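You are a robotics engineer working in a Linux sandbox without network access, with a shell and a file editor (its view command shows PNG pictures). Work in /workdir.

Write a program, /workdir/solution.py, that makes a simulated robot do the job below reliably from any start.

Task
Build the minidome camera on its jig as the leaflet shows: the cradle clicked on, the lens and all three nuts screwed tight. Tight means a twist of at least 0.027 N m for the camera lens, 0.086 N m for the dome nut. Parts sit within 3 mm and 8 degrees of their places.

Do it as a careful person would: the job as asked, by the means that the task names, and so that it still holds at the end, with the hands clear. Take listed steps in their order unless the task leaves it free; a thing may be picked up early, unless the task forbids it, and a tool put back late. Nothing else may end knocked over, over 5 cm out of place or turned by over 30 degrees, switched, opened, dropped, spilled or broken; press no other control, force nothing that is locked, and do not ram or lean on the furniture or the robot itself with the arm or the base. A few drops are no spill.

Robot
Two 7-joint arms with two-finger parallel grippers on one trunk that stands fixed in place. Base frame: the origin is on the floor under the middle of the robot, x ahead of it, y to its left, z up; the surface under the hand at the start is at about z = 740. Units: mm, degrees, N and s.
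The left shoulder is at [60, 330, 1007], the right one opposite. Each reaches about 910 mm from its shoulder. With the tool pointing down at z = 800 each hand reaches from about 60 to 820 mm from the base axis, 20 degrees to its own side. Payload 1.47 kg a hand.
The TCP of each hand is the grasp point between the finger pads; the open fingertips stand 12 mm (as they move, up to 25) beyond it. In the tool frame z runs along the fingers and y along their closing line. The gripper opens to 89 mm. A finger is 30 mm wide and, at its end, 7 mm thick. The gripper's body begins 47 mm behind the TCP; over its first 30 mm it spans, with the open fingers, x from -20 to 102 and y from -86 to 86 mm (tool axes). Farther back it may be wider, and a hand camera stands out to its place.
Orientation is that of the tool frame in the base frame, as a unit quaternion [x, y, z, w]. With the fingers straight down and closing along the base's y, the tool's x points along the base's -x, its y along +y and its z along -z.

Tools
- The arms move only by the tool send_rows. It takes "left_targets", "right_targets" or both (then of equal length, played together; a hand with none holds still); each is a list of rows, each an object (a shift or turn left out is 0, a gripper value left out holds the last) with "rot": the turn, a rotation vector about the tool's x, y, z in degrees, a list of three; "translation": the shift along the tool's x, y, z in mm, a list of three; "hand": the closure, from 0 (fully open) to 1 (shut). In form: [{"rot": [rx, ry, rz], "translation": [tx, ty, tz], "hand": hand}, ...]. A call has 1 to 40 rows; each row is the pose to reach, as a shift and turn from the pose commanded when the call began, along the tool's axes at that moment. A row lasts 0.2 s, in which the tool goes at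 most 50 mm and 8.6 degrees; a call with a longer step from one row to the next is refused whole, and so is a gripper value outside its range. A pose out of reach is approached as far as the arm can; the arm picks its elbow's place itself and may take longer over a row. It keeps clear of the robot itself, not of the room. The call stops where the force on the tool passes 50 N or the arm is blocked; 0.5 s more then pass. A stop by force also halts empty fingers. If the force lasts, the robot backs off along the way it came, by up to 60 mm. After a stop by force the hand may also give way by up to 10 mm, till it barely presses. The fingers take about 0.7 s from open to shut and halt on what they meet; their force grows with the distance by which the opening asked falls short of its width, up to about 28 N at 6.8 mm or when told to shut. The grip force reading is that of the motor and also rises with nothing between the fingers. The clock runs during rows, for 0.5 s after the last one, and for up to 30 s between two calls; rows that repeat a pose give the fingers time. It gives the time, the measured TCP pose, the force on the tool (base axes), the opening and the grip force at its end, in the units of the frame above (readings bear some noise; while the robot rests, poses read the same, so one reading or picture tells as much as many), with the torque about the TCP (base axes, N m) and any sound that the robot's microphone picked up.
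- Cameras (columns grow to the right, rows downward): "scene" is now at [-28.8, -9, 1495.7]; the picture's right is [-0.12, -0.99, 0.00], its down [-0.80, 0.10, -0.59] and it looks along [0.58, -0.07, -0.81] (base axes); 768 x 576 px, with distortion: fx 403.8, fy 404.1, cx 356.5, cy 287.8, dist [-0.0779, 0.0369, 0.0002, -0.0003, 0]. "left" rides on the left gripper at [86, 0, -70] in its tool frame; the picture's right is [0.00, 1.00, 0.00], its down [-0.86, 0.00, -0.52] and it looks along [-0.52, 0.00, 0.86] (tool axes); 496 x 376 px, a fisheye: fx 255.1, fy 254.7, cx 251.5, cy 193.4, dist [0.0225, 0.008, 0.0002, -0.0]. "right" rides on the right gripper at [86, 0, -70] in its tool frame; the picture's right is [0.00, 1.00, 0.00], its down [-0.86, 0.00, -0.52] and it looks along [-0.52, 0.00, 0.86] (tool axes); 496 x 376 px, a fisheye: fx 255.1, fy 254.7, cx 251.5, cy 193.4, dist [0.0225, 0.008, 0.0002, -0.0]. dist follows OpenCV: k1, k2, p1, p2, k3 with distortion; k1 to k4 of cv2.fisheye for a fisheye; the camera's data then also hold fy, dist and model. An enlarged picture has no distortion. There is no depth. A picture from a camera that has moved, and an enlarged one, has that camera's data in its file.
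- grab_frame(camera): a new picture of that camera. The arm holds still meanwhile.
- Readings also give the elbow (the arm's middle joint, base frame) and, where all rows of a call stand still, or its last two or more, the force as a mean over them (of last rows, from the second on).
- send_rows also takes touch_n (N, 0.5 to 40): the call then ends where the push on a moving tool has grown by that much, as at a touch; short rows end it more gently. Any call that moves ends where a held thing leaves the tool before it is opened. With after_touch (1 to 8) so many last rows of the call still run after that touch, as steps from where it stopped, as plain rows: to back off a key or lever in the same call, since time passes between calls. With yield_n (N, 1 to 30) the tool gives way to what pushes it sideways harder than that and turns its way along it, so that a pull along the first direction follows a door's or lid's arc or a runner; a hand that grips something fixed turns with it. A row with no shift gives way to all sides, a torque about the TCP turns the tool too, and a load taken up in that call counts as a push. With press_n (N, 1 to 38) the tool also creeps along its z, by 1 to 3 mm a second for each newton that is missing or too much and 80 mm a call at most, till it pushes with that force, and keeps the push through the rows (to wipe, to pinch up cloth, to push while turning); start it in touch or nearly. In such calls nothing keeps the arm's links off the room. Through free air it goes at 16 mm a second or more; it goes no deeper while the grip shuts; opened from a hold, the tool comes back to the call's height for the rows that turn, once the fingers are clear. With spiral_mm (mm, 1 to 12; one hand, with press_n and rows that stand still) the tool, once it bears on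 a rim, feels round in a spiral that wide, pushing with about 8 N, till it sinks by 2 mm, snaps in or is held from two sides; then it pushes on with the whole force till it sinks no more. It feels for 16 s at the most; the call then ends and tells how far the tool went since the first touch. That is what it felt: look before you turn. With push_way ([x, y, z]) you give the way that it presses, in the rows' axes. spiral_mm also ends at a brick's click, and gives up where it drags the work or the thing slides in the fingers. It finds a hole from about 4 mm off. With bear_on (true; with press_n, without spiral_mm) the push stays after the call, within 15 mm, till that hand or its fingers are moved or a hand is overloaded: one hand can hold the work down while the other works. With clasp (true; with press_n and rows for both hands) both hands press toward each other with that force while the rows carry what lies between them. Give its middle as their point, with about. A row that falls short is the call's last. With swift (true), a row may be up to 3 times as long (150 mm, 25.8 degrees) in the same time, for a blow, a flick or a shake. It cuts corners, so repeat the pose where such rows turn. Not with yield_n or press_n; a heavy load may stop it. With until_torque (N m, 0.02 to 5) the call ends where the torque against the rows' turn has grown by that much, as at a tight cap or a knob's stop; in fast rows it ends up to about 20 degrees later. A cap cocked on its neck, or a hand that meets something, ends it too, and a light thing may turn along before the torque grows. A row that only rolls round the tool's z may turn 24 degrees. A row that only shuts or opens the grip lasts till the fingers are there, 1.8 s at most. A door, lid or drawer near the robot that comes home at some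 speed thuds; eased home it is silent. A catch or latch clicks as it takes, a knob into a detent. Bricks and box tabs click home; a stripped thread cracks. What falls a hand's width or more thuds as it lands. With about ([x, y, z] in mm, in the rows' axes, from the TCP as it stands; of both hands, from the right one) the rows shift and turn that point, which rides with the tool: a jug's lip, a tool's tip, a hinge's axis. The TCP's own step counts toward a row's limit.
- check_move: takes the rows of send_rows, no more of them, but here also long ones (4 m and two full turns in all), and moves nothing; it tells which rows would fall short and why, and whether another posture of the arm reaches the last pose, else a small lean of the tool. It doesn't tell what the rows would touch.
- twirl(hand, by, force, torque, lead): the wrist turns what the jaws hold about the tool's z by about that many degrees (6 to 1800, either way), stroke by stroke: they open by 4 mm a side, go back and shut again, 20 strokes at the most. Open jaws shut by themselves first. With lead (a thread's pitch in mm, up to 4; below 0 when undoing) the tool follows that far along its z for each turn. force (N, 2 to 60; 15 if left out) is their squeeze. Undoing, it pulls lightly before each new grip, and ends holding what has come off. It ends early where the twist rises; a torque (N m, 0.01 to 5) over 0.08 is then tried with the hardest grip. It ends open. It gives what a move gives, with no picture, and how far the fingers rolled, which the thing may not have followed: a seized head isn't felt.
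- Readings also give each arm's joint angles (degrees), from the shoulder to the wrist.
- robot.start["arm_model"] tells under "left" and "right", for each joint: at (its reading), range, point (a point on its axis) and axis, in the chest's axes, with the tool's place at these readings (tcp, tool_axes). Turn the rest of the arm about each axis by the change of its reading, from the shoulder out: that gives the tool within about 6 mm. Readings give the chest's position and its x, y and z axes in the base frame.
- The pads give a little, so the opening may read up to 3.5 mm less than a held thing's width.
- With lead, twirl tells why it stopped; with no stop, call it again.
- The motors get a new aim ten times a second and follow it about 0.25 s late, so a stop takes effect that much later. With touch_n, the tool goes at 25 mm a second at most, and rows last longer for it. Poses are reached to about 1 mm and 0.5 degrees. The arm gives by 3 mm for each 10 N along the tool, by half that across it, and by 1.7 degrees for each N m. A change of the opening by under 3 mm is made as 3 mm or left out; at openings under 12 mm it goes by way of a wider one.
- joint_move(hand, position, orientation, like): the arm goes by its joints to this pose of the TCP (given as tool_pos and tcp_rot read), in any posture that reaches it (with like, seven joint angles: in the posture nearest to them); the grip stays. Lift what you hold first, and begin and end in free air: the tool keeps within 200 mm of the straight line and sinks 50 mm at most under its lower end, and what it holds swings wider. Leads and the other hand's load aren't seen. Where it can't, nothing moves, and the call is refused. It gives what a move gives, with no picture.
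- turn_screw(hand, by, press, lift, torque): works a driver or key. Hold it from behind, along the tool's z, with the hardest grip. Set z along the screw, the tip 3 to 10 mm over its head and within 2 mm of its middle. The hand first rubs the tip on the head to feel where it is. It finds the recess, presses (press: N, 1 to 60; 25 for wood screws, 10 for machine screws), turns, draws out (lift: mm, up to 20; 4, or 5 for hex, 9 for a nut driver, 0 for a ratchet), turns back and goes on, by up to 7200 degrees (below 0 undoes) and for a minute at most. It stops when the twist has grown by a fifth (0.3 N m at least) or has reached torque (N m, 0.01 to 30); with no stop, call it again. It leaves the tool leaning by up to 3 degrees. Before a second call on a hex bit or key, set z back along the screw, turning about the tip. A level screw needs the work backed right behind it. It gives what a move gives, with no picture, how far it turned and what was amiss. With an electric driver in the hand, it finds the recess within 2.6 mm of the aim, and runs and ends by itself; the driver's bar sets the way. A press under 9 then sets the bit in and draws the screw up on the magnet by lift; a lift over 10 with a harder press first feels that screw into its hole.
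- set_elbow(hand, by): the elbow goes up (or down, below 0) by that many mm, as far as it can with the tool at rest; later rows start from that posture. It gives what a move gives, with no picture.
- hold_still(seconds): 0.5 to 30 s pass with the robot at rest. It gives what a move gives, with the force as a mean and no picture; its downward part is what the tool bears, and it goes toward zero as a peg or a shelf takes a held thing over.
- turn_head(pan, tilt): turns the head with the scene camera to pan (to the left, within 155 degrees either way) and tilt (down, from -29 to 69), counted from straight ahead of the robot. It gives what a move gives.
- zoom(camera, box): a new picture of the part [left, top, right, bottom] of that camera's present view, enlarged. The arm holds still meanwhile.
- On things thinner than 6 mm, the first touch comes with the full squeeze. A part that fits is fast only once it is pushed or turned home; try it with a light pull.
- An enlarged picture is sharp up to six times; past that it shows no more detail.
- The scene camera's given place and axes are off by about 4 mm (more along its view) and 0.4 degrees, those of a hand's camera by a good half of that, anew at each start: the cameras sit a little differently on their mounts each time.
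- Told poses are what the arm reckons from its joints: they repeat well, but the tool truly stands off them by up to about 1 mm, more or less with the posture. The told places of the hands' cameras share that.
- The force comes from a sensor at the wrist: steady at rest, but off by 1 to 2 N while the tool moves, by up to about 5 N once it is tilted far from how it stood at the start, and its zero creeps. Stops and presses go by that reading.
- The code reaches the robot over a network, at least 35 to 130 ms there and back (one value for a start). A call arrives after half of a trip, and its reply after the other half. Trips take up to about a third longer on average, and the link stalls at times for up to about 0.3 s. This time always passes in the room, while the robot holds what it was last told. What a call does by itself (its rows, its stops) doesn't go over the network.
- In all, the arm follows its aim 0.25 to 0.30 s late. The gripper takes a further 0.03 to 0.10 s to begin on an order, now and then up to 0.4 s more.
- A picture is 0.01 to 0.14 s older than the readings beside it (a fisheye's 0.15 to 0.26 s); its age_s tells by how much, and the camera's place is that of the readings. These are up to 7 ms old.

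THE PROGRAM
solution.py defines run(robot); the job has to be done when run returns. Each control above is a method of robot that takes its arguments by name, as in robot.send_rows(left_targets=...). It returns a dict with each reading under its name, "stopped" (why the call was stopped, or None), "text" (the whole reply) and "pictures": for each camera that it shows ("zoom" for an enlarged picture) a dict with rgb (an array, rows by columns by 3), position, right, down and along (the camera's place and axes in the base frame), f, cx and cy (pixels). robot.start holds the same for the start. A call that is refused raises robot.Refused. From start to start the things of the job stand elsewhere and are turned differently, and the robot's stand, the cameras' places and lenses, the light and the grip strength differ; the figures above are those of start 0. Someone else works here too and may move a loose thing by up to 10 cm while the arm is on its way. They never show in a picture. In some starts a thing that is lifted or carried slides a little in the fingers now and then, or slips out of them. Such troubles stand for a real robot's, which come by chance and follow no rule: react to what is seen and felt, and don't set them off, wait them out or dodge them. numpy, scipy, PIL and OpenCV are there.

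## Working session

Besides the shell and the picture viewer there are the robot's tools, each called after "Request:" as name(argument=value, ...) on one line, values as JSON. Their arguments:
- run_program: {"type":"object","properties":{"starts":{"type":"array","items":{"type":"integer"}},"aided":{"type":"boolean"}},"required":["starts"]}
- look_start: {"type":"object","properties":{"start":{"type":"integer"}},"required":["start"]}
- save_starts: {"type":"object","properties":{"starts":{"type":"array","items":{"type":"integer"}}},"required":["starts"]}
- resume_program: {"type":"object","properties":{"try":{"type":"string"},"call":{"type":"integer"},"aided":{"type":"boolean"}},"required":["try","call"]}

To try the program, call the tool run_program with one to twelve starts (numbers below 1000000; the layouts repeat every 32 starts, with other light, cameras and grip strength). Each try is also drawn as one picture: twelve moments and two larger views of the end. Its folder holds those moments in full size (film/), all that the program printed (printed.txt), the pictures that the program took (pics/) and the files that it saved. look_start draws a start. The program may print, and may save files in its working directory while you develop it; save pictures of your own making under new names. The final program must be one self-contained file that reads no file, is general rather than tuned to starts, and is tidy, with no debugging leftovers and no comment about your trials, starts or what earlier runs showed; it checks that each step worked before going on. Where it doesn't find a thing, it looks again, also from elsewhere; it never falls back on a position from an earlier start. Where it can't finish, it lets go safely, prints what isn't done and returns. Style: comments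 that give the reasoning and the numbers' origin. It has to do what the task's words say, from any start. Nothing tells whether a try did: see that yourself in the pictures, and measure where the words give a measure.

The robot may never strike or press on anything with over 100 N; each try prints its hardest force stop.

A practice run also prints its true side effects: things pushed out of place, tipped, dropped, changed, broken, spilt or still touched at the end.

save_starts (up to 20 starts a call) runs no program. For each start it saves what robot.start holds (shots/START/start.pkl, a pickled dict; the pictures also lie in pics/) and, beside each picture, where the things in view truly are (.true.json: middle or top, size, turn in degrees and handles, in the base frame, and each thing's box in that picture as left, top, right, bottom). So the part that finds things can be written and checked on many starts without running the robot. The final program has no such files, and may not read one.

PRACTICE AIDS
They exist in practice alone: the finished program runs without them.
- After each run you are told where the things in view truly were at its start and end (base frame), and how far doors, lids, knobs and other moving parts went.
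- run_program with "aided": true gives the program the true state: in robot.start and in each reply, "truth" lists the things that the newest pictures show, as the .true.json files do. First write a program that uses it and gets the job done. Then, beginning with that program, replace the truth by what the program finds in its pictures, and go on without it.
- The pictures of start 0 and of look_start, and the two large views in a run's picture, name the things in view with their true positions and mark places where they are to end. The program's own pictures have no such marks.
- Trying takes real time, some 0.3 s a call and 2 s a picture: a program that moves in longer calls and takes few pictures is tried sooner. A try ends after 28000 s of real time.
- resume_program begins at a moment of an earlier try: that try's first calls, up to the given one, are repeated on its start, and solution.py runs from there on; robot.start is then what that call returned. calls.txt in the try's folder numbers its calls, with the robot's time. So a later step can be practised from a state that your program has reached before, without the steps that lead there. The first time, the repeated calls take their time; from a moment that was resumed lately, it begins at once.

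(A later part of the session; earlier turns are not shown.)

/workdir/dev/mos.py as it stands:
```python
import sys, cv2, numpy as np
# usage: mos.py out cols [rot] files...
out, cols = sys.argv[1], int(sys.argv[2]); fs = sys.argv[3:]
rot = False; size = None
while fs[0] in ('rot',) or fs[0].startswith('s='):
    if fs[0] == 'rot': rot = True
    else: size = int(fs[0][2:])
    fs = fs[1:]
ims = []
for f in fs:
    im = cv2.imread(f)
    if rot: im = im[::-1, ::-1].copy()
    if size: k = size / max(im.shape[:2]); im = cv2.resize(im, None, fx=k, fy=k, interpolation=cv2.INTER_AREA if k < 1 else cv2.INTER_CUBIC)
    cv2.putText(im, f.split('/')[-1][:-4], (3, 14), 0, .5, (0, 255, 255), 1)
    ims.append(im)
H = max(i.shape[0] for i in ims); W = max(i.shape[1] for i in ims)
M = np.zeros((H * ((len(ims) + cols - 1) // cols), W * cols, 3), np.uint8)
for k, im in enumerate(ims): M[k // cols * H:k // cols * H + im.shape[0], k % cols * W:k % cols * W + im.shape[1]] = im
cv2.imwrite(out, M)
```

```bash
cd /workdir; cat src/80_job*
```

```text
# ---------------------------------------------------------------- the job

PARKED = {'right': shift(350, -305, 1180), 'left': shift(350, 330, 1180)}      # high, out of the head's view
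TILTS = (0, 8, -8, 16, -16, 24, -24, 32, -32)       # a hand that leans reaches 4 mm farther for each degree
WHIMS = (0, 90, -90, 45, 140, -140, -45, 0)         # each new try at a step prefers another turn of the hand


class Job:
    def __init__(self, robot):
        self.robot, self.troubles = robot, (Trouble, robot.Refused)
        self.right, self.left = self.arms = Arm(robot, 'right'), Arm(robot, 'left')
        # The wall is not seen yet. It can be no nearer than the right arm reaches now, or when it hangs plain.
        self.bench = Bench(min(self.right.chain.rightmost(self.right.joints) - 1, self.right.chain.shoulder[1] - 150))
        self.correction = np.eye(4)       # from where the head's camera sees things to where they are
        self.stale = False                # things may have moved since the head last looked
        self.current = None               # the loose part being dealt with
        self.whim = self.pan = 0

    # ------------------------------------------------------------ getting about

    def travel(self, arm, joints):
        route = self.bench.space().route(arm.chain, arm.joints, joints, arm.opening)
        if route is None:
            raise Trouble(f'no free way for the {arm.side} arm')
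        arm.parked = False
        for posture in route:
            arm.jump(posture)

    def park(self, *arms):
        for arm in arms:
            if not arm.parked:
                self.travel(arm, arm.posture(PARKED[arm.side] @ turn(z=-90) @ DOWN))
                arm.parked = True

    def visit(self, arm, joints):
        self.park(*[other for other in self.arms if other is not arm])
        self.travel(arm, joints)

    def withdraw(self, arm):
        """Straight up until the fingertips are above the finished camera (84 mm), or the elbow nears the wall."""
        joints, rise = arm.joints, 0
        limit = min(self.bench.wall + 8, arm.chain.rightmost(joints))
        while arm.aim[2, 3] + rise < TABLE + 120:
            if joints is not None:
                joints = arm.chain.solve(joints, raised(arm.aim, rise + 10))
            if joints is not None and arm.chain.rightmost(joints) < limit:
                break
            rise += 10
        if rise:
            arm.go(raised(arm.aim, rise), rest=0)

    def nearest(self, place):
        return sorted(self.arms, key=lambda arm: norm(arm.chain.shoulder - place))

    def overlook(self, place, back):
        """Brings a hand to where its camera sees a place well. Returns its arm, or None if neither gets there."""
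        space = self.bench.space()
        ways = sorted((180, 90, -90), key=lambda way: abs(wrapped(way - 180 - self.whim)))
        for lean, arm, way in itertools.product((0, 20, 40), self.nearest(place), ways):
            tool = upright(place, bearing(arm.chain.shoulder, place)) @ turn(y=-lean) @ turn(z=way) @ DOWN
            for joints in space.postures(arm.chain, tool @ shift(z=-back), FULLY_OPEN):
                self.visit(arm, joints)
                arm.grip(FULLY_OPEN)
                return arm
        return None

    # ------------------------------------------------------------ getting ready

    def overview(self):
        """Enlarged pictures of the whole bench from the head."""
        self.park(self.left, self.right)
        self.robot.turn_head(pan=self.pan, tilt=50)
        whole = View(self.robot.grab_frame(camera='scene')['pictures']['scene'])
        windows = [whole.window(np.array([x, y, TABLE]), radius)
                   for x, radius in ((430, 185), (760, 200)) for y in (-480, -170, 140, 400)]
        views = [View(self.robot.zoom(camera='scene', box=window)['pictures']['zoom']) for window in windows]
        for view in views:
            view.pose = self.correction @ view.pose
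        return views

    def find_jig(self):
        """The head's camera is off by up to 2 cm on the bench; the hand's camera tells by how much, at the jig."""
        bench, arm = self.bench, self.right
        self.pan = -8 + self.whim / 10
        views = self.overview()
        survey = Survey(views)
        seen, support = survey.jig()
        if support < PRESENT:
            raise Trouble('the jig is not to be seen')
        bench.wall = survey.wall(seen)
        over = shift(seen[0, 3] - 110, seen[1, 3] + 30, TABLE + 200) @ turn(z=-30 - abs(self.whim) / 5) @ DOWN
        self.visit(arm, arm.posture(over))
        arm.calibrate()
        bench.jig, _, support = sight(arm.look(seen[:3, 3], 125), JIG, seen, 30, arm.hand_solids(), turns=(0,))
        if support < PRESENT:
            raise Trouble("the hand's camera does not make out the jig")
        self.correction = bench.jig @ inverse(seen)
        for view in views:
            view.pose = self.correction @ view.pose
        bench.take_stock(views)
        self.stale = False

    def feel_bench(self, arm):
        """Touches the bench near the jig: the heights that an arm reckons are off by up to a millimetre."""
        aim = self.bench.jig[:2, 3] + [-abs(self.whim), self.whim]
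        spot = min(self.bench.free_spots(arm, 20), key=lambda spot: norm(spot - aim))
        opening = 20.0
        on_bench = upright([*spot, TABLE + tip_depth(opening)], 180) @ DOWN
        self.visit(arm, arm.posture(raised(on_bench, BACK_OFF)))
        if not arm.calibrate():
            raise Trouble(f'the {arm.side} camera does not make out the fingers')
        arm.go(raised(on_bench, 25), opening, rest=0)
        arm.feel(raised(on_bench, 5), 3, mm=5)
        arm.feel(raised(on_bench, -4), 3)
        error = on_bench[2, 3] - arm.tool[2, 3]
        if abs(error) > 3:
            raise Trouble(f'the bench was felt {error:.1f} mm from where it should be')
        arm.level, arm.aim = arm.level + error, raised(arm.aim, error)
        self.withdraw(arm)

    # ------------------------------------------------------------ finding parts

    def examine(self, arm, thing, distance, loose=False):
        """Looks at a thing with the hand's camera. Returns whether it is within distance of its believed place."""
        bench = self.bench
        view = arm.look(thing.middle(), thing.kind.radius + distance + 10)
        more = (bench.rests(thing), stencil_of(view, arm.tint, thing.kind, bench.alike(thing))) if loose else ()
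        return thing.observe(view, distance, arm.hand_solids() + bench.blockers(thing.middle(), thing), *more)

    def peer(self, doubtful):
        """Looks from close by for a part that may be about, first where its colour shows. Returns it, or None."""
        bench, kind, place = self.bench, doubtful.kind, doubtful.middle()
        bench.loose = [other for other in bench.loose if other.sure or other.kind is not kind]
        arm = self.overlook(doubtful.pose[:3, 3], BACK_OFF + 30)
        if arm is None:
            return None
        stencil = stencil_of(arm.look(place, 85), arm.tint, kind, bench.alike(doubtful))
        guesses = [(Thing(kind, shift(*blot - place) @ doubtful.pose, False, doubtful.level), 6 + kind.radius / 2)
                   for blot in (blots(stencil, kind, place)[:3] if stencil else [])]
        for thing, distance in [*guesses, (doubtful, 40)]:
            if self.examine(arm, thing, distance, loose=True):
                thing.sure = True
                bench.loose = [thing] + [other for other in bench.loose
                                         if norm(other.middle() - thing.middle()) > (10 if other.sure else 20)]
                bench.map_fixtures()
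                return thing
        return None

    def whereabouts(self, kind):
        """Where a part may be: where one was lost, where the head saw it, and what only the hands' cameras see."""
        bench = self.bench
        yield from bench.in_the_way()
        seen = [thing for thing in bench.loose if thing.kind is kind and thing.sure]
        if kind in bench.leads and len(seen) < ORDER[len(bench.built):].count(kind):
            yield Thing(kind, bench.leads[kind], sure=False, level=False)      # a lost nut may be in the others' way
        yield from seen
        yield from bench.hints(kind, bench.survey)
        yield Thing(kind, bench.jig, sure=False, level=False)
        yield from bench.oddities(kind)
        for place in itertools.product((450, 750), (-300, 0, 300), (TABLE,)):
            arm = self.overlook(np.array(place), 220)
            if arm:
                yield from bench.hints(kind, Survey([arm.look(np.array(place), 220)]))

    def find(self, kind):
        """The part to deal with next: one that is in the way on the jig, or else one of this kind."""
        if self.stale or not any(thing.kind is kind and thing.sure for thing in self.bench.loose):
            self.bench.take_stock(self.overview())
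            self.stale = False
        for thing in self.whereabouts(kind):
            thing = thing if thing.sure else self.peer(thing)
            if thing:
                return thing
        raise Trouble(f'the {kind.name} is nowhere to be seen')

    # ------------------------------------------------------------ taking and carrying

    def plan_to_seat(self, thing):
        kind, seat, space = thing.kind, self.bench.seat_of(thing.kind), self.bench.space(thing)
        goals = [seat @ turn(z=yaw) for yaw in range(0, 360, kind.period or 15)]

        def suits(tool):
            yaw = yaw_of(inverse(seat) @ tool @ DOWN)
            if kind is NUT:       # the fingers stay beside the dome, and the camera has to see the stud past it
                eye = carry(raised(tool, kind.guide + HOVER), CAMERA_MOUNT[:3, 3])
                dome = moved(DOME, self.bench.under(kind).pose)
                return abs(wrapped(yaw, 180)) < 8 and in_sight(seat[None, :3, 3], eye, dome)[0]
            return kind is not SEAL or abs(wrapped(yaw, 60)) < 8      # with the ring they pass between the studs

        if not kind.period:
            thing.pose = thing.pose @ turn(z=yaw_of(seat) - yaw_of(thing.pose))
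        for tilt, arm in itertools.product(TILTS[:{SEAL: 9, NUT: 7}.get(kind, 3)], self.arms):
            plan = best_plan(arm, space, thing, grasps(kind, tilt), goals, kind.guide + HOVER, self.whim, suits)
            if plan:
                return plan
        return None

    def errands(self, thing):
        """Pairs of holds and goals that put a part on a free spot, where the right hand can take it straight down."""
        kind, back = thing.kind, inverse(thing.pose)
        spots = [shift(*spot, TABLE) for spot in self.bench.free_spots(self.right, kind.radius, thing)
                 if norm(spot - thing.middle()[:2]) > 30]
        tilts = (*TILTS, 40, -40, 50, -50)
        if lean_of(thing.pose) < 45:
            goals = [spot @ turn(z=yaw_of(thing.pose) + yaw) for spot in spots for yaw in (0, 60, -60)]
            yield from ((holds(kind, tilt), goals) for tilt in tilts for holds in (grasps, makeshifts))
            return

        def laid(footing, roll, fall=0):
            pose = turn(y=-roll) @ inverse(footing) @ thing.pose
            pose = raised(pose, fall - carry(pose, kind.points)[:, 2].min())
            return [spot @ turn(z=heading) @ pose for spot in spots for heading in (0, 45, -45)]

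        if kind in (BOARD, INFRARED) and lean_of(thing.pose) > 165:
            # A flat part falls back unless it is rolled well past its edge. That takes the hand from as far as it can
            # lean one way to 48 degrees the other, where its camera keeps it from coming right down.
            for footing in footings(thing):
                yield [back @ footing @ pinch(kind.below, 1.0, 0, 58)], laid(footing, 106, fall=20)
        else:
            for footing in footings(thing):
                yield [back @ footing @ righting(thing)], laid(footing, min(lean_of(thing.pose), 70))
        # Where it cannot be righted, it is first carried as it lies to where a hand that leans away still reaches it.
        spots = [spot for spot in spots if norm(spot[:2, 3] - self.right.chain.shoulder[:2]) < 570]
        for tilt, footing in itertools.product(tilts, footings(thing)):
            tip = max(thing.middle()[2] - footing[2, 3] - 5, 1)
            ways = SIDES if kind.radius < 25 else (0, 180)      # only a small part can be taken end to end
            yield [back @ footing @ hold for hold in pinches(kind, tip, ways, tilt)], laid(footing, 0)

    def plan_to_bench(self, thing):
        for lenience in (0.0, FINGER_MARGIN + 0.5):
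            space = self.bench.space(thing, lenience)
            for holds, goals in self.errands(thing):
                for arm in self.nearest(thing.pose[:3, 3]):
                    plan = best_plan(arm, space, thing, holds, goals, 10.0, self.whim)
                    if plan:
                        return plan
        self.bench.barred.clear()
        raise Trouble(f'no way to take the {thing.kind.name}')

    def take(self, thing, plan, deep):
        """Looks twice on the way down, and grips. Returns False if what it sees calls for another plan.

        A part that only goes to another spot may be askew or hard to get at, so that is taken as deep as can be felt.
        """
        arm, kind, bench = plan.arm, thing.kind, self.bench
        clear = kind.height - kind.tip      # that far back, the fingertips are above the part
        planned, level = thing.pose, thing.level
        self.visit(arm, plan.joints)
        arm.grip(gape(kind, plan.hold))
        for distance, back in ((16, clear + 8), (5, clear + 3)):
            if not self.examine(arm, thing, distance, loose=True):
                raise Trouble(f'the {kind.name} is not where it was')
            space, at_part = bench.space(thing, plan.lenience + 1), thing.pose @ plan.hold
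            if (thing.level != level or lean_of(inverse(planned) @ thing.pose) > 8 or bench.is_home(thing)
                    or space.finger_slack(at_part, gape(kind, plan.hold)) < 0
                    or not space.allows(arm.chain, arm.joints, errand(space, thing, plan.hold, plan.goal, plan.hover))):
                self.withdraw(arm)
                bench.map_fixtures()
                return False
            arm.go(at_part @ shift(z=-back), rest=2 if distance > 5 else 0)
        arm.feel(at_part, 6, mm=4)
        if norm(gap(arm.tool, at_part)[:3]) > (1.5 if level else 3.5):
            bench.barred.append(at_part)
            raise Trouble(f'the fingers met something at the {kind.name}')
        if deep:
            arm.grip(grips(kind, plan.hold)[0])
            arm.feel(at_part @ shift(z=kind.tip), 3)
        for _ in range(5):      # on the soft hood the fingers may stop a millimetre or two off what is asked
            arm.grip(*grips(kind, plan.hold))
            if kind is not HOOD or 0.3 < kind.span(plan.hold) - arm.opening < 2:
                break
        arm.load, thing.held = thing, inverse(arm.tool) @ thing.pose
        thing.held[1, 3] = inverse(plan.hold)[1, 3]      # the fingers have drawn it to their middle
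        if not arm.holds():
            bench.barred.append(at_part)
            raise Trouble(f'the fingers, at {arm.opening:.1f} mm, have missed the {kind.name}')
        return True

    def move(self, arm, poses, **options):
        """Leads the load through poses."""
        thing = arm.load
        try:
            if arm.holds():
                arm.follow([pose @ inverse(thing.held) for pose in poses], **options)
        finally:
            thing.pose = arm.tool @ thing.held
        if not arm.holds():
            raise Trouble(f'the fingers, at {arm.opening:.1f} mm, do not hold the {thing.kind.name}')

    def unhook(self, arm):
        """Slides the load clear of the jig's pegs. If it sticks, it creeps under a steady pull; the grip bears 25 N."""
        thing = arm.load
        (way, distance), start = self.bench.way_out(thing), thing.pose[:2, 3]
        for _ in range(45):
            if (thing.pose[:2, 3] - start) @ way >= distance:
                break
            pull = shift(*3 * way, -1) if norm(arm.force) < 25 else shift()      # downward, or the fingers ride up
            self.move(arm, [pull @ arm.aim @ thing.held], rest=4)

    def bring(self, arm, end):
        thing = arm.load
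        self.move(arm, carrying(self.bench.space(thing), thing, inverse(thing.held), end), rest=2)

    def lower(self, arm, goal, height):
        """Feels the load down to a height above its goal. Returns the height that it got to."""
        thing = arm.load
        arm.feel(raised(goal, height) @ inverse(thing.held))
        thing.pose = arm.tool @ thing.held
        return thing.pose[2, 3] - goal[2, 3]

    def let_go(self, arm, thing):
        arm.grip(gape(thing.kind, inverse(thing.held)))
        arm.load = thing.held = None
        arm.go(raised(arm.aim, thing.kind.height - thing.kind.tip + 15), mm=15, rest=2)

    def set_down(self, arm):
        """Puts the load down at its haven."""
        thing = arm.load
        self.bring(arm, raised(thing.haven, 10))
        self.lower(arm, thing.haven, -3)
        thing.pose = thing.haven
        thing.sure = thing.level = lean_of(thing.haven) < 1
        if not thing.sure:      # let go at a slant, it will still tip or roll
            self.bench.leads[thing.kind] = thing.pose
        self.let_go(arm, thing)
        self.withdraw(arm)

    # ------------------------------------------------------------ putting parts together

    def align(self, arm, goal):
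        """Sees the load and what takes it in one picture. Returns how far off its believed place the arm finds that.

        The farther off, the better the fit has to be. What the arm finds holds only for this arm and posture.
        """
        thing = arm.load
        kind, hand = thing.kind, arm.hand_solids()
        view = arm.look(goal[:3, 3] + [0, 0, kind.guide + HOVER / 2 + kind.height / 3], kind.radius + 24)
        thing.pose, thing.level = arm.tool @ thing.held, True
        if not thing.observe(view, 5, hand) or lean_of(thing.pose) > 10:
            raise Trouble(f'the {kind.name} is not in the fingers as it was taken')
        thing.held = inverse(arm.tool) @ thing.pose
        solids, believed, blockers, turns = self.bench.receiver(thing)
        pose, _, support = sight(view, solids, believed, STRAY, hand + blockers, turns)
        error = pose @ inverse(believed)
        return error if support > PRESENT + 0.03 * norm(gap(goal, error @ goal)[:2]) else np.eye(4)

    def insert(self, arm, goal):
        """Feels the load down into its seat. If it stands on the rim, it looks again, and then tries round about."""
        thing = arm.load
        kind = thing.kind
        stop = max(kind.drop, kind.proud) + (1.0 if kind is LENS else 2.0)      # the lens has but 2 mm of lead-in
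        around = [*polar(1.0, np.arange(0, 360, 90)).T, *polar(2.0, np.arange(0, 360, 60)).T]
        for number, offset in enumerate([(0, 0), (0, 0), *around]):
            if number < 2:
                error = self.align(arm, goal)
            aim = shift(*offset) @ error @ goal
            self.move(arm, between(arm.aim @ thing.held, raised(aim, kind.guide + 3), mm=4))
            height = self.lower(arm, aim, kind.drop or -2)
            if kind is NUT and height < kind.proud - 3.5:
                raise Trouble('the dome nut meets no thread, as if it were upside down')
            if height < stop:
                break
            self.move(arm, between(thing.pose, raised(aim, kind.guide + (3 if number else HOVER)), mm=5), rest=2)
        else:
            raise Trouble(f'the {kind.name} does not go in')
        arm.load = None       # from here on it stays where it is, whatever happens
        if kind.thread:
            arm.go(raised(arm.aim @ thing.held, -0.5) @ turn(z=-FIRST_TURN) @ inverse(thing.held))
        self.let_go(arm, thing)
        thing.pose, thing.level = raised(aim, kind.proud), True
        if not self.examine(arm, thing, 4):
            raise Trouble(f'the {kind.name} is not where it was put')
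        if kind is BASE:      # the jig has now been seen from closer by; all later parts are reckoned from the base
            self.bench.jig = error @ self.bench.jig
        else:
            thing.pose = inverse(error) @ thing.pose
        self.withdraw(arm)

    def mount(self, kind):
        """Puts a part in its place. One that is out of reach for that, askew or in the way goes to the bench first."""
        for _ in range(10):
            thing = self.current = self.find(kind)
            if self.bench.is_home(thing):
                self.bench.build_in(thing)
                self.current = None
                return thing
            to_seat = thing.kind is kind and thing.level and self.plan_to_seat(thing)
            plan = to_seat or self.plan_to_bench(thing)
            if not self.take(thing, plan, deep=not to_seat):
                continue
            thing.haven = thing.pose if to_seat else plan.goal
            if to_seat:
                self.bring(plan.arm, raised(plan.goal, plan.hover))
                self.insert(plan.arm, plan.goal)
            else:
                self.unhook(plan.arm)
                self.set_down(plan.arm)
        raise Trouble(f'the {kind.name} does not get to its place')

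    def stand_by(self, thing, home, holds, opening, swings):
        """Brings the fingers just above a built-in part and sights it. holds gives the hand's poses for a tilt."""
        space = self.bench.space(thing)
        for tilt, arm, swing in itertools.product(TILTS[:7], self.arms, swings):
            stance = best_stance(arm, space, home, holds(tilt), opening, swing, self.whim)
            if stance:
                self.visit(arm, stance.joints)
                arm.go(raised(home @ stance.hold, 24), opening, rest=2)
                self.inspect(arm, thing)
                home[:2, 3] = thing.pose[:2, 3]
                return stance
        raise Trouble(f'no way to get at the {thing.kind.name}')

    def inspect(self, arm, thing):
        """Sights a built-in part. Returns whether it is as high as it should be, and level."""
        believed = thing.pose.copy()
        there = self.examine(arm, thing, STRAY)
        believed[:2, 3], as_believed = thing.pose[:2, 3], thing.level
        thing.pose, thing.level = believed, True
        if not there:
            raise Trouble(f'the {thing.kind.name} is not in its place')
        return as_believed

    def home_of(self, thing):
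        return raised(thing.pose, self.bench.jig[2, 3] + thing.kind.seat - thing.pose[2, 3])

    def click(self, cradle):
        """Presses the cradle's rim with the fingertips; in the grip it would slide before it snaps, at about 22 N."""
        opening, home = 21.3, self.home_of(cradle)      # that opening puts the middle of each fingertip on the rim
        stance = self.stand_by(cradle, home, lambda tilt: [pinch(opening, CRADLE.height, way, tilt) for way in SIDES],
                               opening, swings=(0,))
        arm, on_rim = stance.arm, home @ stance.hold
        arm.go(raised(on_rim, 7), rest=0)
        arm.feel(raised(on_rim, -2), 3, mm=2)
        press = {'push_way': (-on_rim[2, :3]).round(3).tolist()}
        for force in (26, 35):
            arm.follow([arm.aim], rest=9, press_n=force, yield_n=2, **press)
            snapped = 'snap' in arm.heard
            if snapped:
                break
        for force in (14, 2):      # eased off, as the wrist would otherwise spring sideways
            with contextlib.suppress(Trouble):      # fingers that come off the rim may report a lost load
                arm.follow([arm.aim], rest=6, press_n=force, yield_n=1, **press)
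        proud = arm.tool[2, 3] - on_rim[2, 3]
        self.withdraw(arm)
        if not snapped and proud > CRADLE.proud / 2:
            raise Trouble('the sensor cradle has not clicked on')
        cradle.pose = home

    def screw(self, thing, tight):
        """Runs a lens or nut down and, if asked, tightens it."""
        kind, home = thing.kind, self.home_of(thing)

        def holds(tilt):
            if kind is LENS:
                return grasps(kind, tilt)
            # Set 4 mm outward, the turning fingers keep clear of the dome.
            return [shift(4) @ pinch(kind.width, kind.tip, way, tilt) for way in (0, 180)]

        stance = self.stand_by(thing, home, holds, kind.width + AJAR, kind.thread.swings)
        arm, strokes = stance.arm, Strokes(stance, thing, home)
        arm.feel(strokes.tool(0), 6, mm=4)
        if norm(gap(arm.tool, strokes.tool(0))[:3]) > 1.5:
            raise Trouble(f'the fingers met something at the {kind.name}')
        # The count is spent first: strokes that are cut short must not be made twice.
        blind, thing.free_turn, thing.pose = thing.free_turn, 0, raised(home, 0.3)
        strokes.run_down(blind)
        if tight:
            thing.twist = strokes.tighten()
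        arm.play(strokes.arc(0, strokes.ajar, step=25.1), swift=True)
        arm.go(raised(arm.aim, 24), rest=2)
        if tight and not self.inspect(arm, thing):
            raise Trouble(f'the {kind.name} is tight but not home')
        self.withdraw(arm)

    # ------------------------------------------------------------ the whole of it

    def recover(self):
        """Frees the hands: a load goes back to where it can lie, and the fingers open and rise."""
        self.stale = True
        thing, self.current = self.current, None
        if thing:
            fall = 0 if thing.held is None else max(thing.pose[2, 3] - TABLE - JIG_HEIGHT, 0)
            self.bench.leads[thing.kind] = raised(thing.pose, -fall)
        for arm in self.arms:
            if arm.holds():
                self.set_down(arm)
            elif not arm.parked:
                self.release(arm)

    def release(self, arm):
        arm.grip(min(arm.opening + AJAR, FULLY_OPEN))
        arm.load = None
        self.withdraw(arm)

    def persist(self, step, *details):
        """Carries out a step, and after any trouble frees the hands and begins it anew."""
        for number, whim in enumerate(WHIMS * 2):
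            self.whim = whim
            try:
                if number:
                    self.recover()
                return step(*details)
            except self.troubles as trouble:
                print('Trouble:', trouble)
        raise Trouble('no further way to try')

    def build(self, to_do):
        """Follows the leaflet, striking each step off the list when it is done."""
        self.persist(self.find_jig)
        for arm in self.arms:
            self.persist(self.feel_bench, arm)
        for kind in ORDER:
            thing = self.persist(self.mount, kind)
            if kind is CRADLE:
                self.persist(self.click, thing)
            if kind.thread:
                # A nut tightened alone would lever the cover up, so all three are only run down at first.
                self.persist(self.screw, thing, kind is LENS)
            to_do.pop(0)
        # Each nut presses the cover down and so eases the others; a round takes up about a tenth of the one before.
        for nut in self.bench.built[-3:] * 3:
            self.persist(self.screw, nut, True)
        to_do.pop(0)

    def leave(self):
        """Takes the hands away; what one still holds is put down, at its haven or else straight below."""
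        with contextlib.suppress(*self.troubles):
            self.recover()
        for arm in self.arms:
            with contextlib.suppress(*self.troubles):
                if arm.holds():
                    arm.feel(raised(arm.aim, TABLE - arm.aim[2, 3]), mm=4)
                    self.release(arm)
            with contextlib.suppress(*self.troubles):
                self.park(arm)


def run(robot):
    job = Job(robot)
    to_do = [f'the {kind.name}' for kind in ORDER] + ['tightening the nuts']
    try:
        job.build(to_do)
    except Trouble as trouble:
        print('Stopped:', trouble)
    finally:
        job.leave()
        twists = ', '.join(f'{thing.kind.name} {thing.twist:.3f}' for thing in job.bench.built if thing.kind.thread)
        print('Not done: ' + ', '.join(to_do) if to_do else f'The camera is built. N m: {twists}')
```

```bash
cd /workdir; free -m; nproc; cat /sys/fs/cgroup/memory.max /sys/fs/cgroup/memory.peak /sys/fs/cgroup/memory.events 2>/dev/null; dmesg 2>/dev/null | tail -5; python3 dev/mos.py pics/a.png 2 s=700 runs/049_start65/o017.jpg runs/049_start66/o016.jpg runs/049_start69/o017.jpg runs/049_start72/o017.jpg; cat dev/tap.py
```

```text
               total        used        free      shared  buff/cache   available
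Mem:            3984         374        2982          13         872        3610
Swap:              0           0           0
2
# ---- development taps (not part of the final program)
import pickle, time, traceback, os, io
import builtins, re
_log = open('log.txt', 'w')
def print(*a):
    builtins.print(*a, file=_log, flush=True); line = ' '.join(map(str, a))
    if re.match('Trouble|CRASH|END|Not done|The camera|Stopped|   DROP', line) and not re.search('left the tool|on purpose' if 'DROP' in globals() else 'XXX', line): builtins.print(line.replace('; the commanded pose is now the measured one', '')[:900 if 'CRASH' in line else 110])
np.set_printoptions(precision=2, suppress=True, linewidth=200)
class Tap:
    def __init__(self, robot, first=0):
        self.real, self.start, self.Refused, self.n, self.last, self.truth, self.t = robot, robot.start, robot.Refused, first, None, None, 0
    def __getattr__(self, name):
        def call(**k):
            if time.time() - T0 > LIMIT: raise Enough
            o = getattr(self.real, name)(**k); self.n += 1; self.t = o.get('t', self.t)
            if name in ('zoom', 'grab_frame'):
                self.truth = o.get('truth'); return o
            h = k.get('hand') or ('left' if 'left_targets' in k else 'right')
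            rows = k.get(h + '_targets'); extra = {a: b for a, b in k.items() if not a.endswith('targets') and a not in ('hand', 'position', 'orientation', 'like')}
            what = '%d rows%s' % (len(rows), ' hand %.2f' % rows[-1]['hand'] if 'hand' in rows[-1] else '') if rows else name
            dq = ' dq %.0f' % np.abs(np.array(o[h + '_joint angles']) - k['like']).max() if 'like' in k else ''
            print('  %3d %5.0fs %s %s %s%s -> %s F%s Tz%.3f w%.1f/%.0f %s' % (self.n, o['t'], h[0], what, extra or '', dq, o[h + '_tool_pos'], o[h + '_force'], o[h + '_ft_torque'][2], o[h + '_width'], o[h + '_finger_force'], (o['stopped'] or '').replace('the force on the tool changed by as much as was asked; the commanded pose now lies on the row\'s line, as far along as the tool got', 'TOUCH')[:150]), *['%s=%s' % (a, b) for a, b in o.items() if a.replace(h + '_', '') not in KNOWN and not a.startswith(('left_', 'right_', 'left j', 'right j', 'stopped'))])
            self.last = o
            return o
        return call
KNOWN = 'stopped,text,t,tool_pos,tcp_rot,force,ft_torque,width,finger_force,joint angles,elbow,chest position,chest axes,head pan, tilt,pictures,truth'.split(',') + ['head pan, tilt']
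NAMES = {id(k.solids): k.name.split()[-1] if k is not INFRARED else 'ir' for k in ORDER}; NAMES[id(JIG)] = 'jig'; NAMES[id(CLOSED)] = 'closed'
NOSCREW, LIMIT = False, 3000
SHOTS, TAP, KEEP, STOP, T0, _depth, _seen = {}, [], False, 99, time.time(), [0], []
def _record(view, solids, before, pose, blockers, **more):
    name = NAMES.get(id(solids), 'hood'); n = TAP[0].n
    im = SHOTS.setdefault(n, np.ascontiguousarray((255 * (view.rgb[::-1, ::-1, ::-1] / 255.) ** .7).astype(np.uint8)))
    for old in [k for k in SHOTS if k < n]: del SHOTS[old]
    t = Trace(view, solids, pose, blockers, 7); t.match(pose, 1.5)
    for p, w, o in zip(t.pixels, t.weight, t.offset):
        cv2.circle(im, tuple(np.round((view.size - 1 - p) * 16).astype(int)), 16, (0, 255, 0) if w > 0 and abs(o) < 1.2 else (0, 0, 255), -1, cv2.LINE_AA, 4)
    cv2.putText(im, str(n), (4, 24), 0, .8, (255, 0, 255), 2); cv2.imwrite('o%03d.jpg' % n, im)
    if KEEP: pickle.dump(dict(rgb=view.rgb, pose=view.pose, focus=view.focus, centre=view.centre, name=name, at=pose, before=before, blockers=[(s.profile, s.at, s.core, s.square) for s in blockers], **more), open('v%03d_%s.pkl' % (n, name), 'wb'))
_sight, _locate, _fit = sight, locate, fit
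def sight(view, solids, pose, distance, blockers, *a, **k):
    _depth[0] += 1; out = _sight(view, solids, pose, distance, blockers, *a, **k); _depth[0] -= 1
    if _depth[0]: _seen.append(('L', out[1], out[2], solids)); return out
    _record(view, solids, pose, out[1], blockers)
    print('      sight %d %s %s moved %s rise %.2f sup %.2f' % (TAP[0].n, NAMES.get(id(solids)), out[0][:3, 3], gap(pose, out[0])[[0, 1, 5]], out[1][2, 3] - pose[2, 3], out[2])); return out
def locate(view, solids, *a, **k):
    _depth[0] += 1; out = _locate(view, solids, *a, **k); _depth[0] -= 1
    if not _depth[0] and view.silhouettes: print('      calibrate %.2f %s' % (out[1], gap(inverse(CAMERA_MOUNT), out[0])))
    return out
def fit(view, solids, pose, spread, *a, **k):
    out = _fit(view, solids, pose, spread, *a, **k)
    if _depth[0] == 1: _seen.append(('F', *out))
    return out
_hunt = Hunt.best
def best(*a):
    _depth[0] += 1; out = _hunt(*a); _depth[0] -= 1
    if out[0] is not None: _seen.append(('S', *out))
    return out
Hunt.best = best
_blots = blots
def blots(stencil, kind, near):
    out = _blots(stencil, kind, near); print('      blots %d' % TAP[0].n, np.round(out).tolist())
    cv2.imwrite('b%03d.jpg' % TAP[0].n, np.hstack([stencil.rgb[::-1, ::-1, ::-1], np.uint8(stencil.smooth * 250)[::-1, ::-1]])); return out
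_observe = Thing.observe
def observe(self, view, distance, blockers, rests=(), stencil=None):
    before, state, c0 = self.pose.copy(), dict(sure=self.sure, level=self.level, bias=self.bias, held=self.held, rests=rests, distance=distance), time.process_time(); _seen.clear()
    _depth[0] += 1; ok = _observe(self, view, distance, blockers, rests, stencil); _depth[0] -= 1
    _depth[0] += 2; _record(view, max(_seen, key=lambda s: s[2] if s[0] == 'L' else -1)[3], before, slid(view, self.pose, self.middle(), self.bias) if ok else max(_seen, key=lambda s: s[2])[1], blockers, **state); _depth[0] -= 2
    print('      see %d %s %s %s%s %s moved %s | %s | %.1fs' % (TAP[0].n, NAMES[id(self.kind.solids)], 'held' if self.held is not None else 'loose' if len(rests) else 'set', 'ok' if ok else 'MISSING', '' if self.level else ' ASKEW %.1f' % lean_of(self.pose), self.pose[:3, 3], gap(before, self.pose)[[0, 1, 2, 5]],
          ' '.join('%s %.2f z%+.1f' % (w, s, p[2, 3] - before[2, 3]) + (' l%.1f' % lean_of(inverse(before) @ p) if w != 'L' else '') for w, p, s, *_ in _seen), time.process_time() - c0))
    return ok
Thing.observe = observe
KINDS = {k.name: k for k in ORDER}
class _P(pickle.Pickler):
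    def persistent_id(self, o): return o.name if isinstance(o, Kind) else None
class _U(pickle.Unpickler):
    def persistent_load(self, name): return KINDS[name]
def save_state(job, name):
    b = job.bench; d = dict(n=TAP[0].n, jig=b.jig, wall=b.wall, loose=[vars(t) for t in b.loose], built=[vars(t) for t in b.built], corr=job.correction, pan=job.pan, arms=[(a.mount, a.level, a.parked, a.tint) for a in job.arms])
    if name.startswith('0'): d.update(settled=b.settled, fixtures=[(h, m.astype(np.float16)) for h, m in b.fixtures], start={k: v for k, v in TAP[0].start.items() if k != 'truth'})
    _P(open('state_%s.pkl' % name, 'wb')).dump(d)
def read_state(folder, name):
    import glob
    d = _U(open(glob.glob('/workdir/runs/%s/state_0*.pkl' % folder.split('+')[0])[0], 'rb')).load(); d.update(_U(open('/workdir/runs/%s/state_%s.pkl' % (folder.split('+')[-1], name), 'rb')).load())
    return d
def fill_state(job, d):
    def thing(v): t = Thing(v['kind'], v['pose']); vars(t).update(v); return t
    b = job.bench; b.jig, b.wall, b.fixtures, b.survey = d['jig'], d['wall'], [(h, m.astype(float)) for h, m in d['fixtures']], True
    b.settled = d.get('settled'); b.loose, b.built, job.correction, job.pan, job.stale = [thing(v) for v in d['loose']], [thing(v) for v in d['built']], d['corr'], d['pan'], True
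    for a, m in zip(job.arms, d['arms']): a.mount, a.level, a.parked, a.tint = (*m, np.array([.18, -.35]))[:4]
def load_state(robot, folder, name):
    d = read_state(folder, name); tap = Tap(robot, d['n']); now = robot.start; tap.start = d['start']; TAP[:] = [tap]; job = Job(tap); fill_state(job, d)
    o = now if 'right_tool_pos' in now else tap.hold_still(seconds=0.5)
    for a in job.arms: a.note(o); a.aim = a.tool.copy()
    return job
class Enough(Exception): pass
_persist = Job.persist
def persist(self, step, *details):
    b = self.bench
    if step.__name__ == 'mount':
        if len(b.built) >= STOP: save_state(self, '%d_stop' % len(b.built)); raise Enough
        save_state(self, '%d_%s' % (len(b.built), NAMES[id(details[0].solids)]))
    print('==', step.__name__, *[NAMES[id(getattr(d, 'kind', d).solids)] if isinstance(d, (Thing, Kind)) else getattr(d, 'side', d) for d in details], 'after call', TAP[0].n, 't %.0f real %.0f' % (TAP[0].t, time.time() - T0))
    if step.__name__ == 'screw' and details[0].kind is NUT and NOSCREW: return
    out = _persist(self, step, *details)
    if step.__name__ == 'feel_bench': print('   level %.2f' % details[0].level)
    return out
Job.persist = persist
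_stock = Bench.take_stock
def take_stock(self, views):
    _stock(self, views); print('   stock', ' '.join('%s%s(%.0f,%.0f)' % (NAMES[id(t.kind.solids)], '' if t.sure else '?', *t.pose[:2, 3]) for t in self.loose), 'MISSING' * (len(self.loose) + len(self.built) < 12), 'wall %.0f' % self.wall)
    im = (self.survey.rgb * .8).astype(np.uint8)
    for (h, m), c in zip(self.fixtures, ((0, 255, 0), (255, 255, 0), (255, 0, 0))): im[(m == 0) ^ ndimage.binary_erosion(m == 0, iterations=2)] = c
    cv2.imwrite('map%03d.jpg' % TAP[0].n, im[::-1, ::-1, ::-1])
Bench.take_stock = take_stock
_lower = Job.lower
def lower(self, arm, goal, height):
    h = _lower(self, arm, goal, height); print('      lowered to %.1f' % h); return h
Job.lower = lower
_twist = Strokes.twist
def twist(self):
    t = _twist(self); print('        twist %.3f at %.0f' % (t, self.angle)); return t
Strokes.twist = twist
_best_plan, _best_stance = best_plan, best_stance
def best_plan(arm, space, thing, *a, **k):
    t0 = time.process_time(); p = _best_plan(arm, space, thing, *a, **k)
    if p: print('   plan', arm.side, 'tilt %.0f' % lean_of(p.hold @ DOWN), '%.1fs' % (time.process_time() - t0), 'yaw', round(yaw_of(thing.pose @ p.hold @ DOWN)), '->', round(yaw_of(p.goal @ p.hold @ DOWN)), 'goal', p.goal[:3, 3], p.joints.round(), 'lenient' * bool(p.lenience))
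    return p
def best_stance(arm, space, pose, *a, **k):
    p = _best_stance(arm, space, pose, *a, **k)
    if p: print('   stance', arm.side, 'tilt %.0f' % lean_of(p.hold @ DOWN), 'swing', p.swing, 'yaw', round(yaw_of(pose @ p.hold @ DOWN)), p.joints.round())
    return p
_run = run
def run(robot):
    global T0
    T0 = time.time(); TAP.append(Tap(robot))
    try: _run(TAP[0])
    except Enough: pass
    except Exception: print('CRASH', traceback.format_exc()[-900:])
    print('END t %.0f real %.0f' % (TAP[0].t, time.time() - T0))
```

```bash
cd /workdir; cat src/40_view*; grep -n -A14 "^JIG\b\|^JIG =\|^PEGS\|^NEST" src/30_parts* | head -70
```

```text
# ---------------------------------------------------------------- pictures and model fitting

def camera_pose(picture):
    pose = np.eye(4)
    pose[:3] = np.column_stack([picture[key] for key in ('right', 'down', 'along', 'position')])
    pose[:3, :3] = Rotation.from_matrix(pose[:3, :3]).as_matrix()
    return pose


class View:
    """One picture with the camera that took it."""

    def __init__(self, picture):
        self.rgb = picture['rgb']
        self.pose = camera_pose(picture)
        self.focus = np.array([picture['f'], picture.get('fy', picture['f'])])
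        self.centre = np.array([picture['cx'], picture['cy']])
        self.model, self.dist = picture.get('model'), picture.get('dist')
        self.size = np.array(self.rgb.shape[1::-1])
        self.smooth = cv2.GaussianBlur(self.rgb.astype(np.float32), (0, 0), 0.9)
        # Most of any picture is plain surface, so its median slope is the slope that grain alone gives.
        self.grain = float(np.median(np.linalg.norm(self.smooth[2:] - self.smooth[:-2], axis=2))) / 2
        self.silhouettes = False       # set where only the outline of black, convex shapes is to be used

    @property
    def eye(self):
        return self.pose[:3, 3]

    def project(self, points, pose=None):
        local = carry(inverse(self.pose if pose is None else pose), np.atleast_2d(points))
        flat = local[:, :2] / np.maximum(local[:, 2:], 1e-3)
        if self.model == 'fisheye':
            off = np.hypot(*local[:, :2].T)[:, None] + 1e-9
            angle = np.arctan2(off, local[:, 2:])
            flat = local[:, :2] / off * angle * np.polyval([*self.dist[::-1], 1], angle ** 2)
        elif self.model:
            flat *= np.polyval([self.dist[4], self.dist[1], self.dist[0], 1], (flat ** 2).sum(axis=1))[:, None]
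        return flat * self.focus + self.centre

    def shows(self, pixels, margin=0):
        return np.all((pixels >= margin) & (pixels <= self.size - 1 - margin), axis=1)

    def window(self, point, radius, pose=None):
        """The box of pixels round a ball, moved to lie within the picture."""
        pose = self.pose if pose is None else pose
        half = np.clip(radius / norm(point - pose[:3, 3]) * self.focus[0], self.size[1] / 12, self.size[1] / 2 - 1)
        middle = np.clip(self.project(point, pose)[0], half, self.size - 1 - half)
        return [int(round(edge)) for edge in (*middle - half, *middle + half)]

    def scale(self, point):
        """Pixels per mm at a point."""
        return self.focus[0] / carry(inverse(self.pose), point)[2]

    def sample(self, pixels):
        """Colours at a rows x columns x 2 array of pixel positions."""
        pixels = pixels.astype(np.float32)
        return cv2.remap(self.smooth, pixels[..., 0], pixels[..., 1], cv2.INTER_LINEAR,
                         borderMode=cv2.BORDER_REPLICATE)


class Trace:
    """The visible edges of a shape in one view, each with the image edge that lies next to it."""

    def __init__(self, view, solids, pose, blockers=(), pixels_apart=5.0):
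        self.view = view
        back = inverse(pose)
        spacing = pixels_apart / view.scale(pose[:3, 3])
        self.points, self.directions = visible_edges(solids, carry(back, view.eye), spacing, moved(blockers, back))
        toward = carry(back, view.eye) - self.points
        end_on = np.abs((toward * self.directions).sum(axis=1)) > 0.95 * np.linalg.norm(toward, axis=1)
        shown = view.shows(view.project(carry(pose, self.points)), 4) & ~end_on
        self.points, self.directions = self.points[shown], self.directions[shown]
        self.lay(pose)
        if view.silhouettes:
            mask = np.zeros(view.size[::-1], np.uint8)
            for solid in moved(solids, pose) + list(blockers):
                cv2.fillConvexPoly(mask, cv2.convexHull(np.round(view.project(outline([solid]))).astype(np.int32)), 1)
            sides = [np.round(self.pixels + side * self.across).astype(int) for side in (-2, 2)]
            outer = ~np.all([mask[side[:, 1], side[:, 0]] for side in sides], axis=0)
            self.points, self.directions = self.points[outer], self.directions[outer]
            self.lay(pose)

    def lay(self, pose):
        self.pixels = self.view.project(carry(pose, self.points))
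        along = self.view.project(carry(pose, self.points + 0.1 * self.directions)) - self.pixels
        self.along = along / (np.linalg.norm(along, axis=1, keepdims=True) + 1e-9)
        self.across = self.along[:, ::-1] * [1, -1]

    def match(self, pose, reach):
        """Looks across each edge for a step in colour, preferring clear steps that lie near."""
        self.lay(pose)
        if not len(self.points):
            self.offset, self.weight, self.found = np.zeros(0), np.zeros(0), self.pixels
            return
        half = int(np.ceil(reach)) + 2
        offsets = np.arange(-half, half + 1)
        grid = self.pixels[:, None] + offsets[:, None] * self.across[:, None]
        strip = sum(self.view.sample(grid + side * self.along[:, None]) for side in (-1.5, 0.0, 1.5)) / 3
        slope = np.linalg.norm(strip[:, 2:] - strip[:, :-2], axis=2) / 2
        left, middle, right = slope[:, :-2], slope[:, 1:-1], slope[:, 2:]
        peak = (middle > left) & (middle >= right) & (middle > 2.5 * self.view.grain)
        where = offsets[2:-2] + 0.5 * (right - left) / np.maximum(2 * middle - left - right, 1e-6) * peak
        clear = middle / (middle + 6 * self.view.grain) * peak
        best = np.arange(len(where)), np.argmax(clear * np.exp(-(where / reach) ** 2), axis=1)
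        self.offset, self.weight = where[best], clear[best]
        self.found = self.pixels + self.offset[:, None] * self.across

    def misses(self, pose, camera=None):
        """Distances in pixels from the matched image edges to the shape's edges at another pose."""
        return ((self.view.project(carry(pose, self.points), camera) - self.found) * self.across).sum(axis=1)

    def support(self):
        """The share of the edges that lie on an image edge; edges that fall together in the picture count as one."""
        counts = 1 / np.maximum(1 - cdist(self.pixels, self.pixels) / 5, 0).sum(axis=1)
        return float(counts[(self.weight > 0) & (np.abs(self.offset) < 1.2)].sum() / max(counts.sum(), 1))


def adjust(traces, misses, spread, reach):
    """One robust Gauss-Newton step for misses(step), held to zero by the prior spread of each unknown."""
    spread = np.array(spread, float)
    free = np.nonzero(spread)[0]
    miss = misses(np.zeros(len(spread)))
    slopes = np.column_stack([(misses(0.01 * np.eye(len(spread))[k]) - miss) / 0.01 for k in free])
    clear = np.concatenate([trace.weight for trace in traces])
    step = np.zeros(len(free))
    for _ in range(4):
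        weight = clear / (1 + ((miss + slopes @ step) / (0.35 * reach)) ** 2) ** 2
        information = slopes.T @ (slopes * weight[:, None]) + np.diag(spread[free] ** -2.0)
        step = -np.linalg.solve(information, slopes.T @ (weight * miss))
    whole = np.zeros(len(spread))
    whole[free] = step
    return whole


def fit(view, solids, pose, spread, blockers=(), reaches=(5, 3, 2, 1.5)):
    """Draws a shape onto the image's edges. Returns its pose and the share of edges that agree."""
    for reach in reaches:
        trace = Trace(view, solids, pose, blockers)
        if len(trace.points) < 12:
            return pose, 0.0
        for _ in range(3):
            trace.match(pose, reach)
            pose = nudged(pose, adjust([trace], lambda step: trace.misses(nudged(pose, step)), spread, reach))
    trace.match(pose, reaches[-1])
    return pose, trace.support()


def search(view, solids, poses, distance, blockers=(), keep=1):
    """Slides each pose level by up to distance, scoring the slopes across its edges. Returns the best few."""
    place = poses[0][:3, 3]
    shrink = min(1.0, 2.5 / view.scale(place))      # 2.5 px a mm is fine enough to start a fit from
    per_mm = (view.project(place + np.eye(3)[:2]) - view.project(place)).T * shrink
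    half = int(distance * np.linalg.norm(per_mm, 2)) + 1
    traces = [Trace(view, solids, pose, blockers, pixels_apart=4 / shrink) for pose in poses]
    spots = [np.round((trace.pixels + 0.5) * shrink - 0.5).astype(int) for trace in traces]
    if not len(np.vstack(spots)):
        return []
    small = cv2.resize(view.smooth, None, fx=shrink, fy=shrink, interpolation=cv2.INTER_AREA)
    low, high = np.vstack(spots).min(axis=0), np.vstack(spots).max(axis=0) + 2 * half + 1
    small = cv2.copyMakeBorder(small, *[half] * 4, cv2.BORDER_REPLICATE)[low[1]:high[1], low[0]:high[0]]
    slope_x, slope_y = cv2.Sobel(small, -1, 1, 0) / 8, cv2.Sobel(small, -1, 0, 1) / 8
    layers = []
    for cosine, sine in polar(1, np.arange(12) * 15.0).T.astype(np.float32):
        across = np.linalg.norm(cosine * slope_x + sine * slope_y, axis=2)
        along = np.linalg.norm(cosine * slope_y - sine * slope_x, axis=2)
        lined_up = np.maximum(across - 1.5 * along, 0)
        layers.append(cv2.GaussianBlur(lined_up / (lined_up + 10 * view.grain), (0, 0), 1.0))
    moves = np.stack(np.meshgrid(*[np.arange(-half, half + 1)] * 2), axis=-1) @ np.linalg.inv(per_mm).T
    allowed = np.linalg.norm(moves, axis=2) <= distance
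    found = []
    for pose, trace, pixels in zip(poses, traces, spots):
        bins = np.round(np.degrees(np.arctan2(trace.across[:, 1], trace.across[:, 0])) / 15).astype(int) % 12
        score = np.zeros(allowed.shape, np.float32)
        for (column, row), k in zip(pixels - low, bins):
            score += layers[k][row:row + 2 * half + 1, column:column + 2 * half + 1]
        peaks = (score == cv2.dilate(score, np.ones((5, 5)))) & allowed
        for k in np.argsort(-score[peaks])[:keep]:
            found.append((-score[peaks][k] / max(len(bins), 12), len(found), shift(*moves[peaks][k]) @ pose))
    return [pose for _, _, pose in sorted(found)[:keep]]


def locate(view, solids, poses, distance, spread, blockers=(), keep=3):
    """Search, then fit. Returns the best pose and the share of its edges that agree with the picture."""
    fits = [fit(view, solids, pose, spread, blockers) for pose in search(view, solids, poses, distance, blockers, keep)]
    return max(fits, key=lambda found: found[1], default=(poses[0], 0.0))


def slid(view, pose, point, rise):
    """The pose slid along the line of sight to a point, until it is higher by rise."""
    along = point - view.eye
    return shift(*(along * rise / along[2])) @ pose


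def sight(view, solids, pose, distance, blockers, turns=None):
    """Locates a shape that should stand level at the height of pose; turns are the yaws to try, unless it's round.

    A camera is surest of direction and least sure of distance. So the distance is left free in the fit, and the
    shape is then slid along the line of sight back to its known height. Returns that pose, the pose as it was
    fitted, and the share of its edges that agree.
    """
    found, support = locate(view, solids, [pose @ turn(z=yaw) for yaw in turns or (0,)], distance,
                            [3, 3, 2, 0, 0, 3 if turns else 0], blockers)
    if not support:
        return pose, pose, 0.0
    seen = carry(found, Trace(view, solids, found, blockers).points).mean(axis=0)
    return slid(view, found, seen, pose[2, 3] - found[2, 3]), found, support


60:PEGS = [(x, side * y) for side in (1, -1) for x, y in ((49.65, 13.6), (21.65, 41.6), (-16.55, 51.9), (-40.15, 38.3))]
61:JIG = [box(153.8, 158.4, -12, 0),
62-       *[rod(2.85, 0, 0.6, shift(x, y)) for x in (-67.6, 67.6) for y in (-70, 70)],
63-       *[peg(4, 0, 10, 2.25, 2.9, shift(*at)) for at in PEGS]]
64-JIG_HEIGHT = RACK_HEIGHT = 12.0       # the rack is what the sealing ring waits on
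65:NEST = shift(-2.35)
66-
67-# The base is taken across its 84 mm drum, 4.3 mm off the middle: there the fingers pass between lugs and pegs.
68-BASE = Kind('dome base', [
69-    Solid([(0, 0), (42, 0), (42, 12), (34.55, 12), (34.55, 15.5), (31.9, 15.5), (31.9, 5), (0, 5)]),
70-    *[rod(9, 0, 11.9, radial(STUD_CIRCLE - 5, angle), core=(5, 0)) for angle in THIRDS],
71-    *[peg(2.5, 11.9, STUD_TOP, 1.4, 1.9, radial(STUD_CIRCLE, angle)) for angle in THIRDS],
72-    *[Solid([(0, 5), (3.85, 5), (3.85, 12), (2, 12), (2, 16.9), (0.9, 19.1), (0, 19.1)], shift(*at)) for at in PINS],
73-    *[rod(2.9, 5, 12, shift(*at)) for at in ((15, -15), (-15, 15), (-16, -15))],
74-    peg(5.5, 0, 17.3, 3, 4.8, shift(-41.5, 0, 6.3) @ turn(y=-90))],
75-    period=360, width=84, tip=6.5, seat=0, guide=10, ways=(0, 180), aside=4.3, drop=1.0)
76-# The sealing ring squashes at 1 N and is pinched by its wall, 37 mm off its middle.
77-SEAL = Kind('sealing ring', [tube(36, 41, 0, 4)],
78-            period=0, width=7.5, tip=0.4, seat=12, guide=3.5, across=(37, -37), drop=2.5)
79-# The board is too thin for its edges and is taken by its plug.
```

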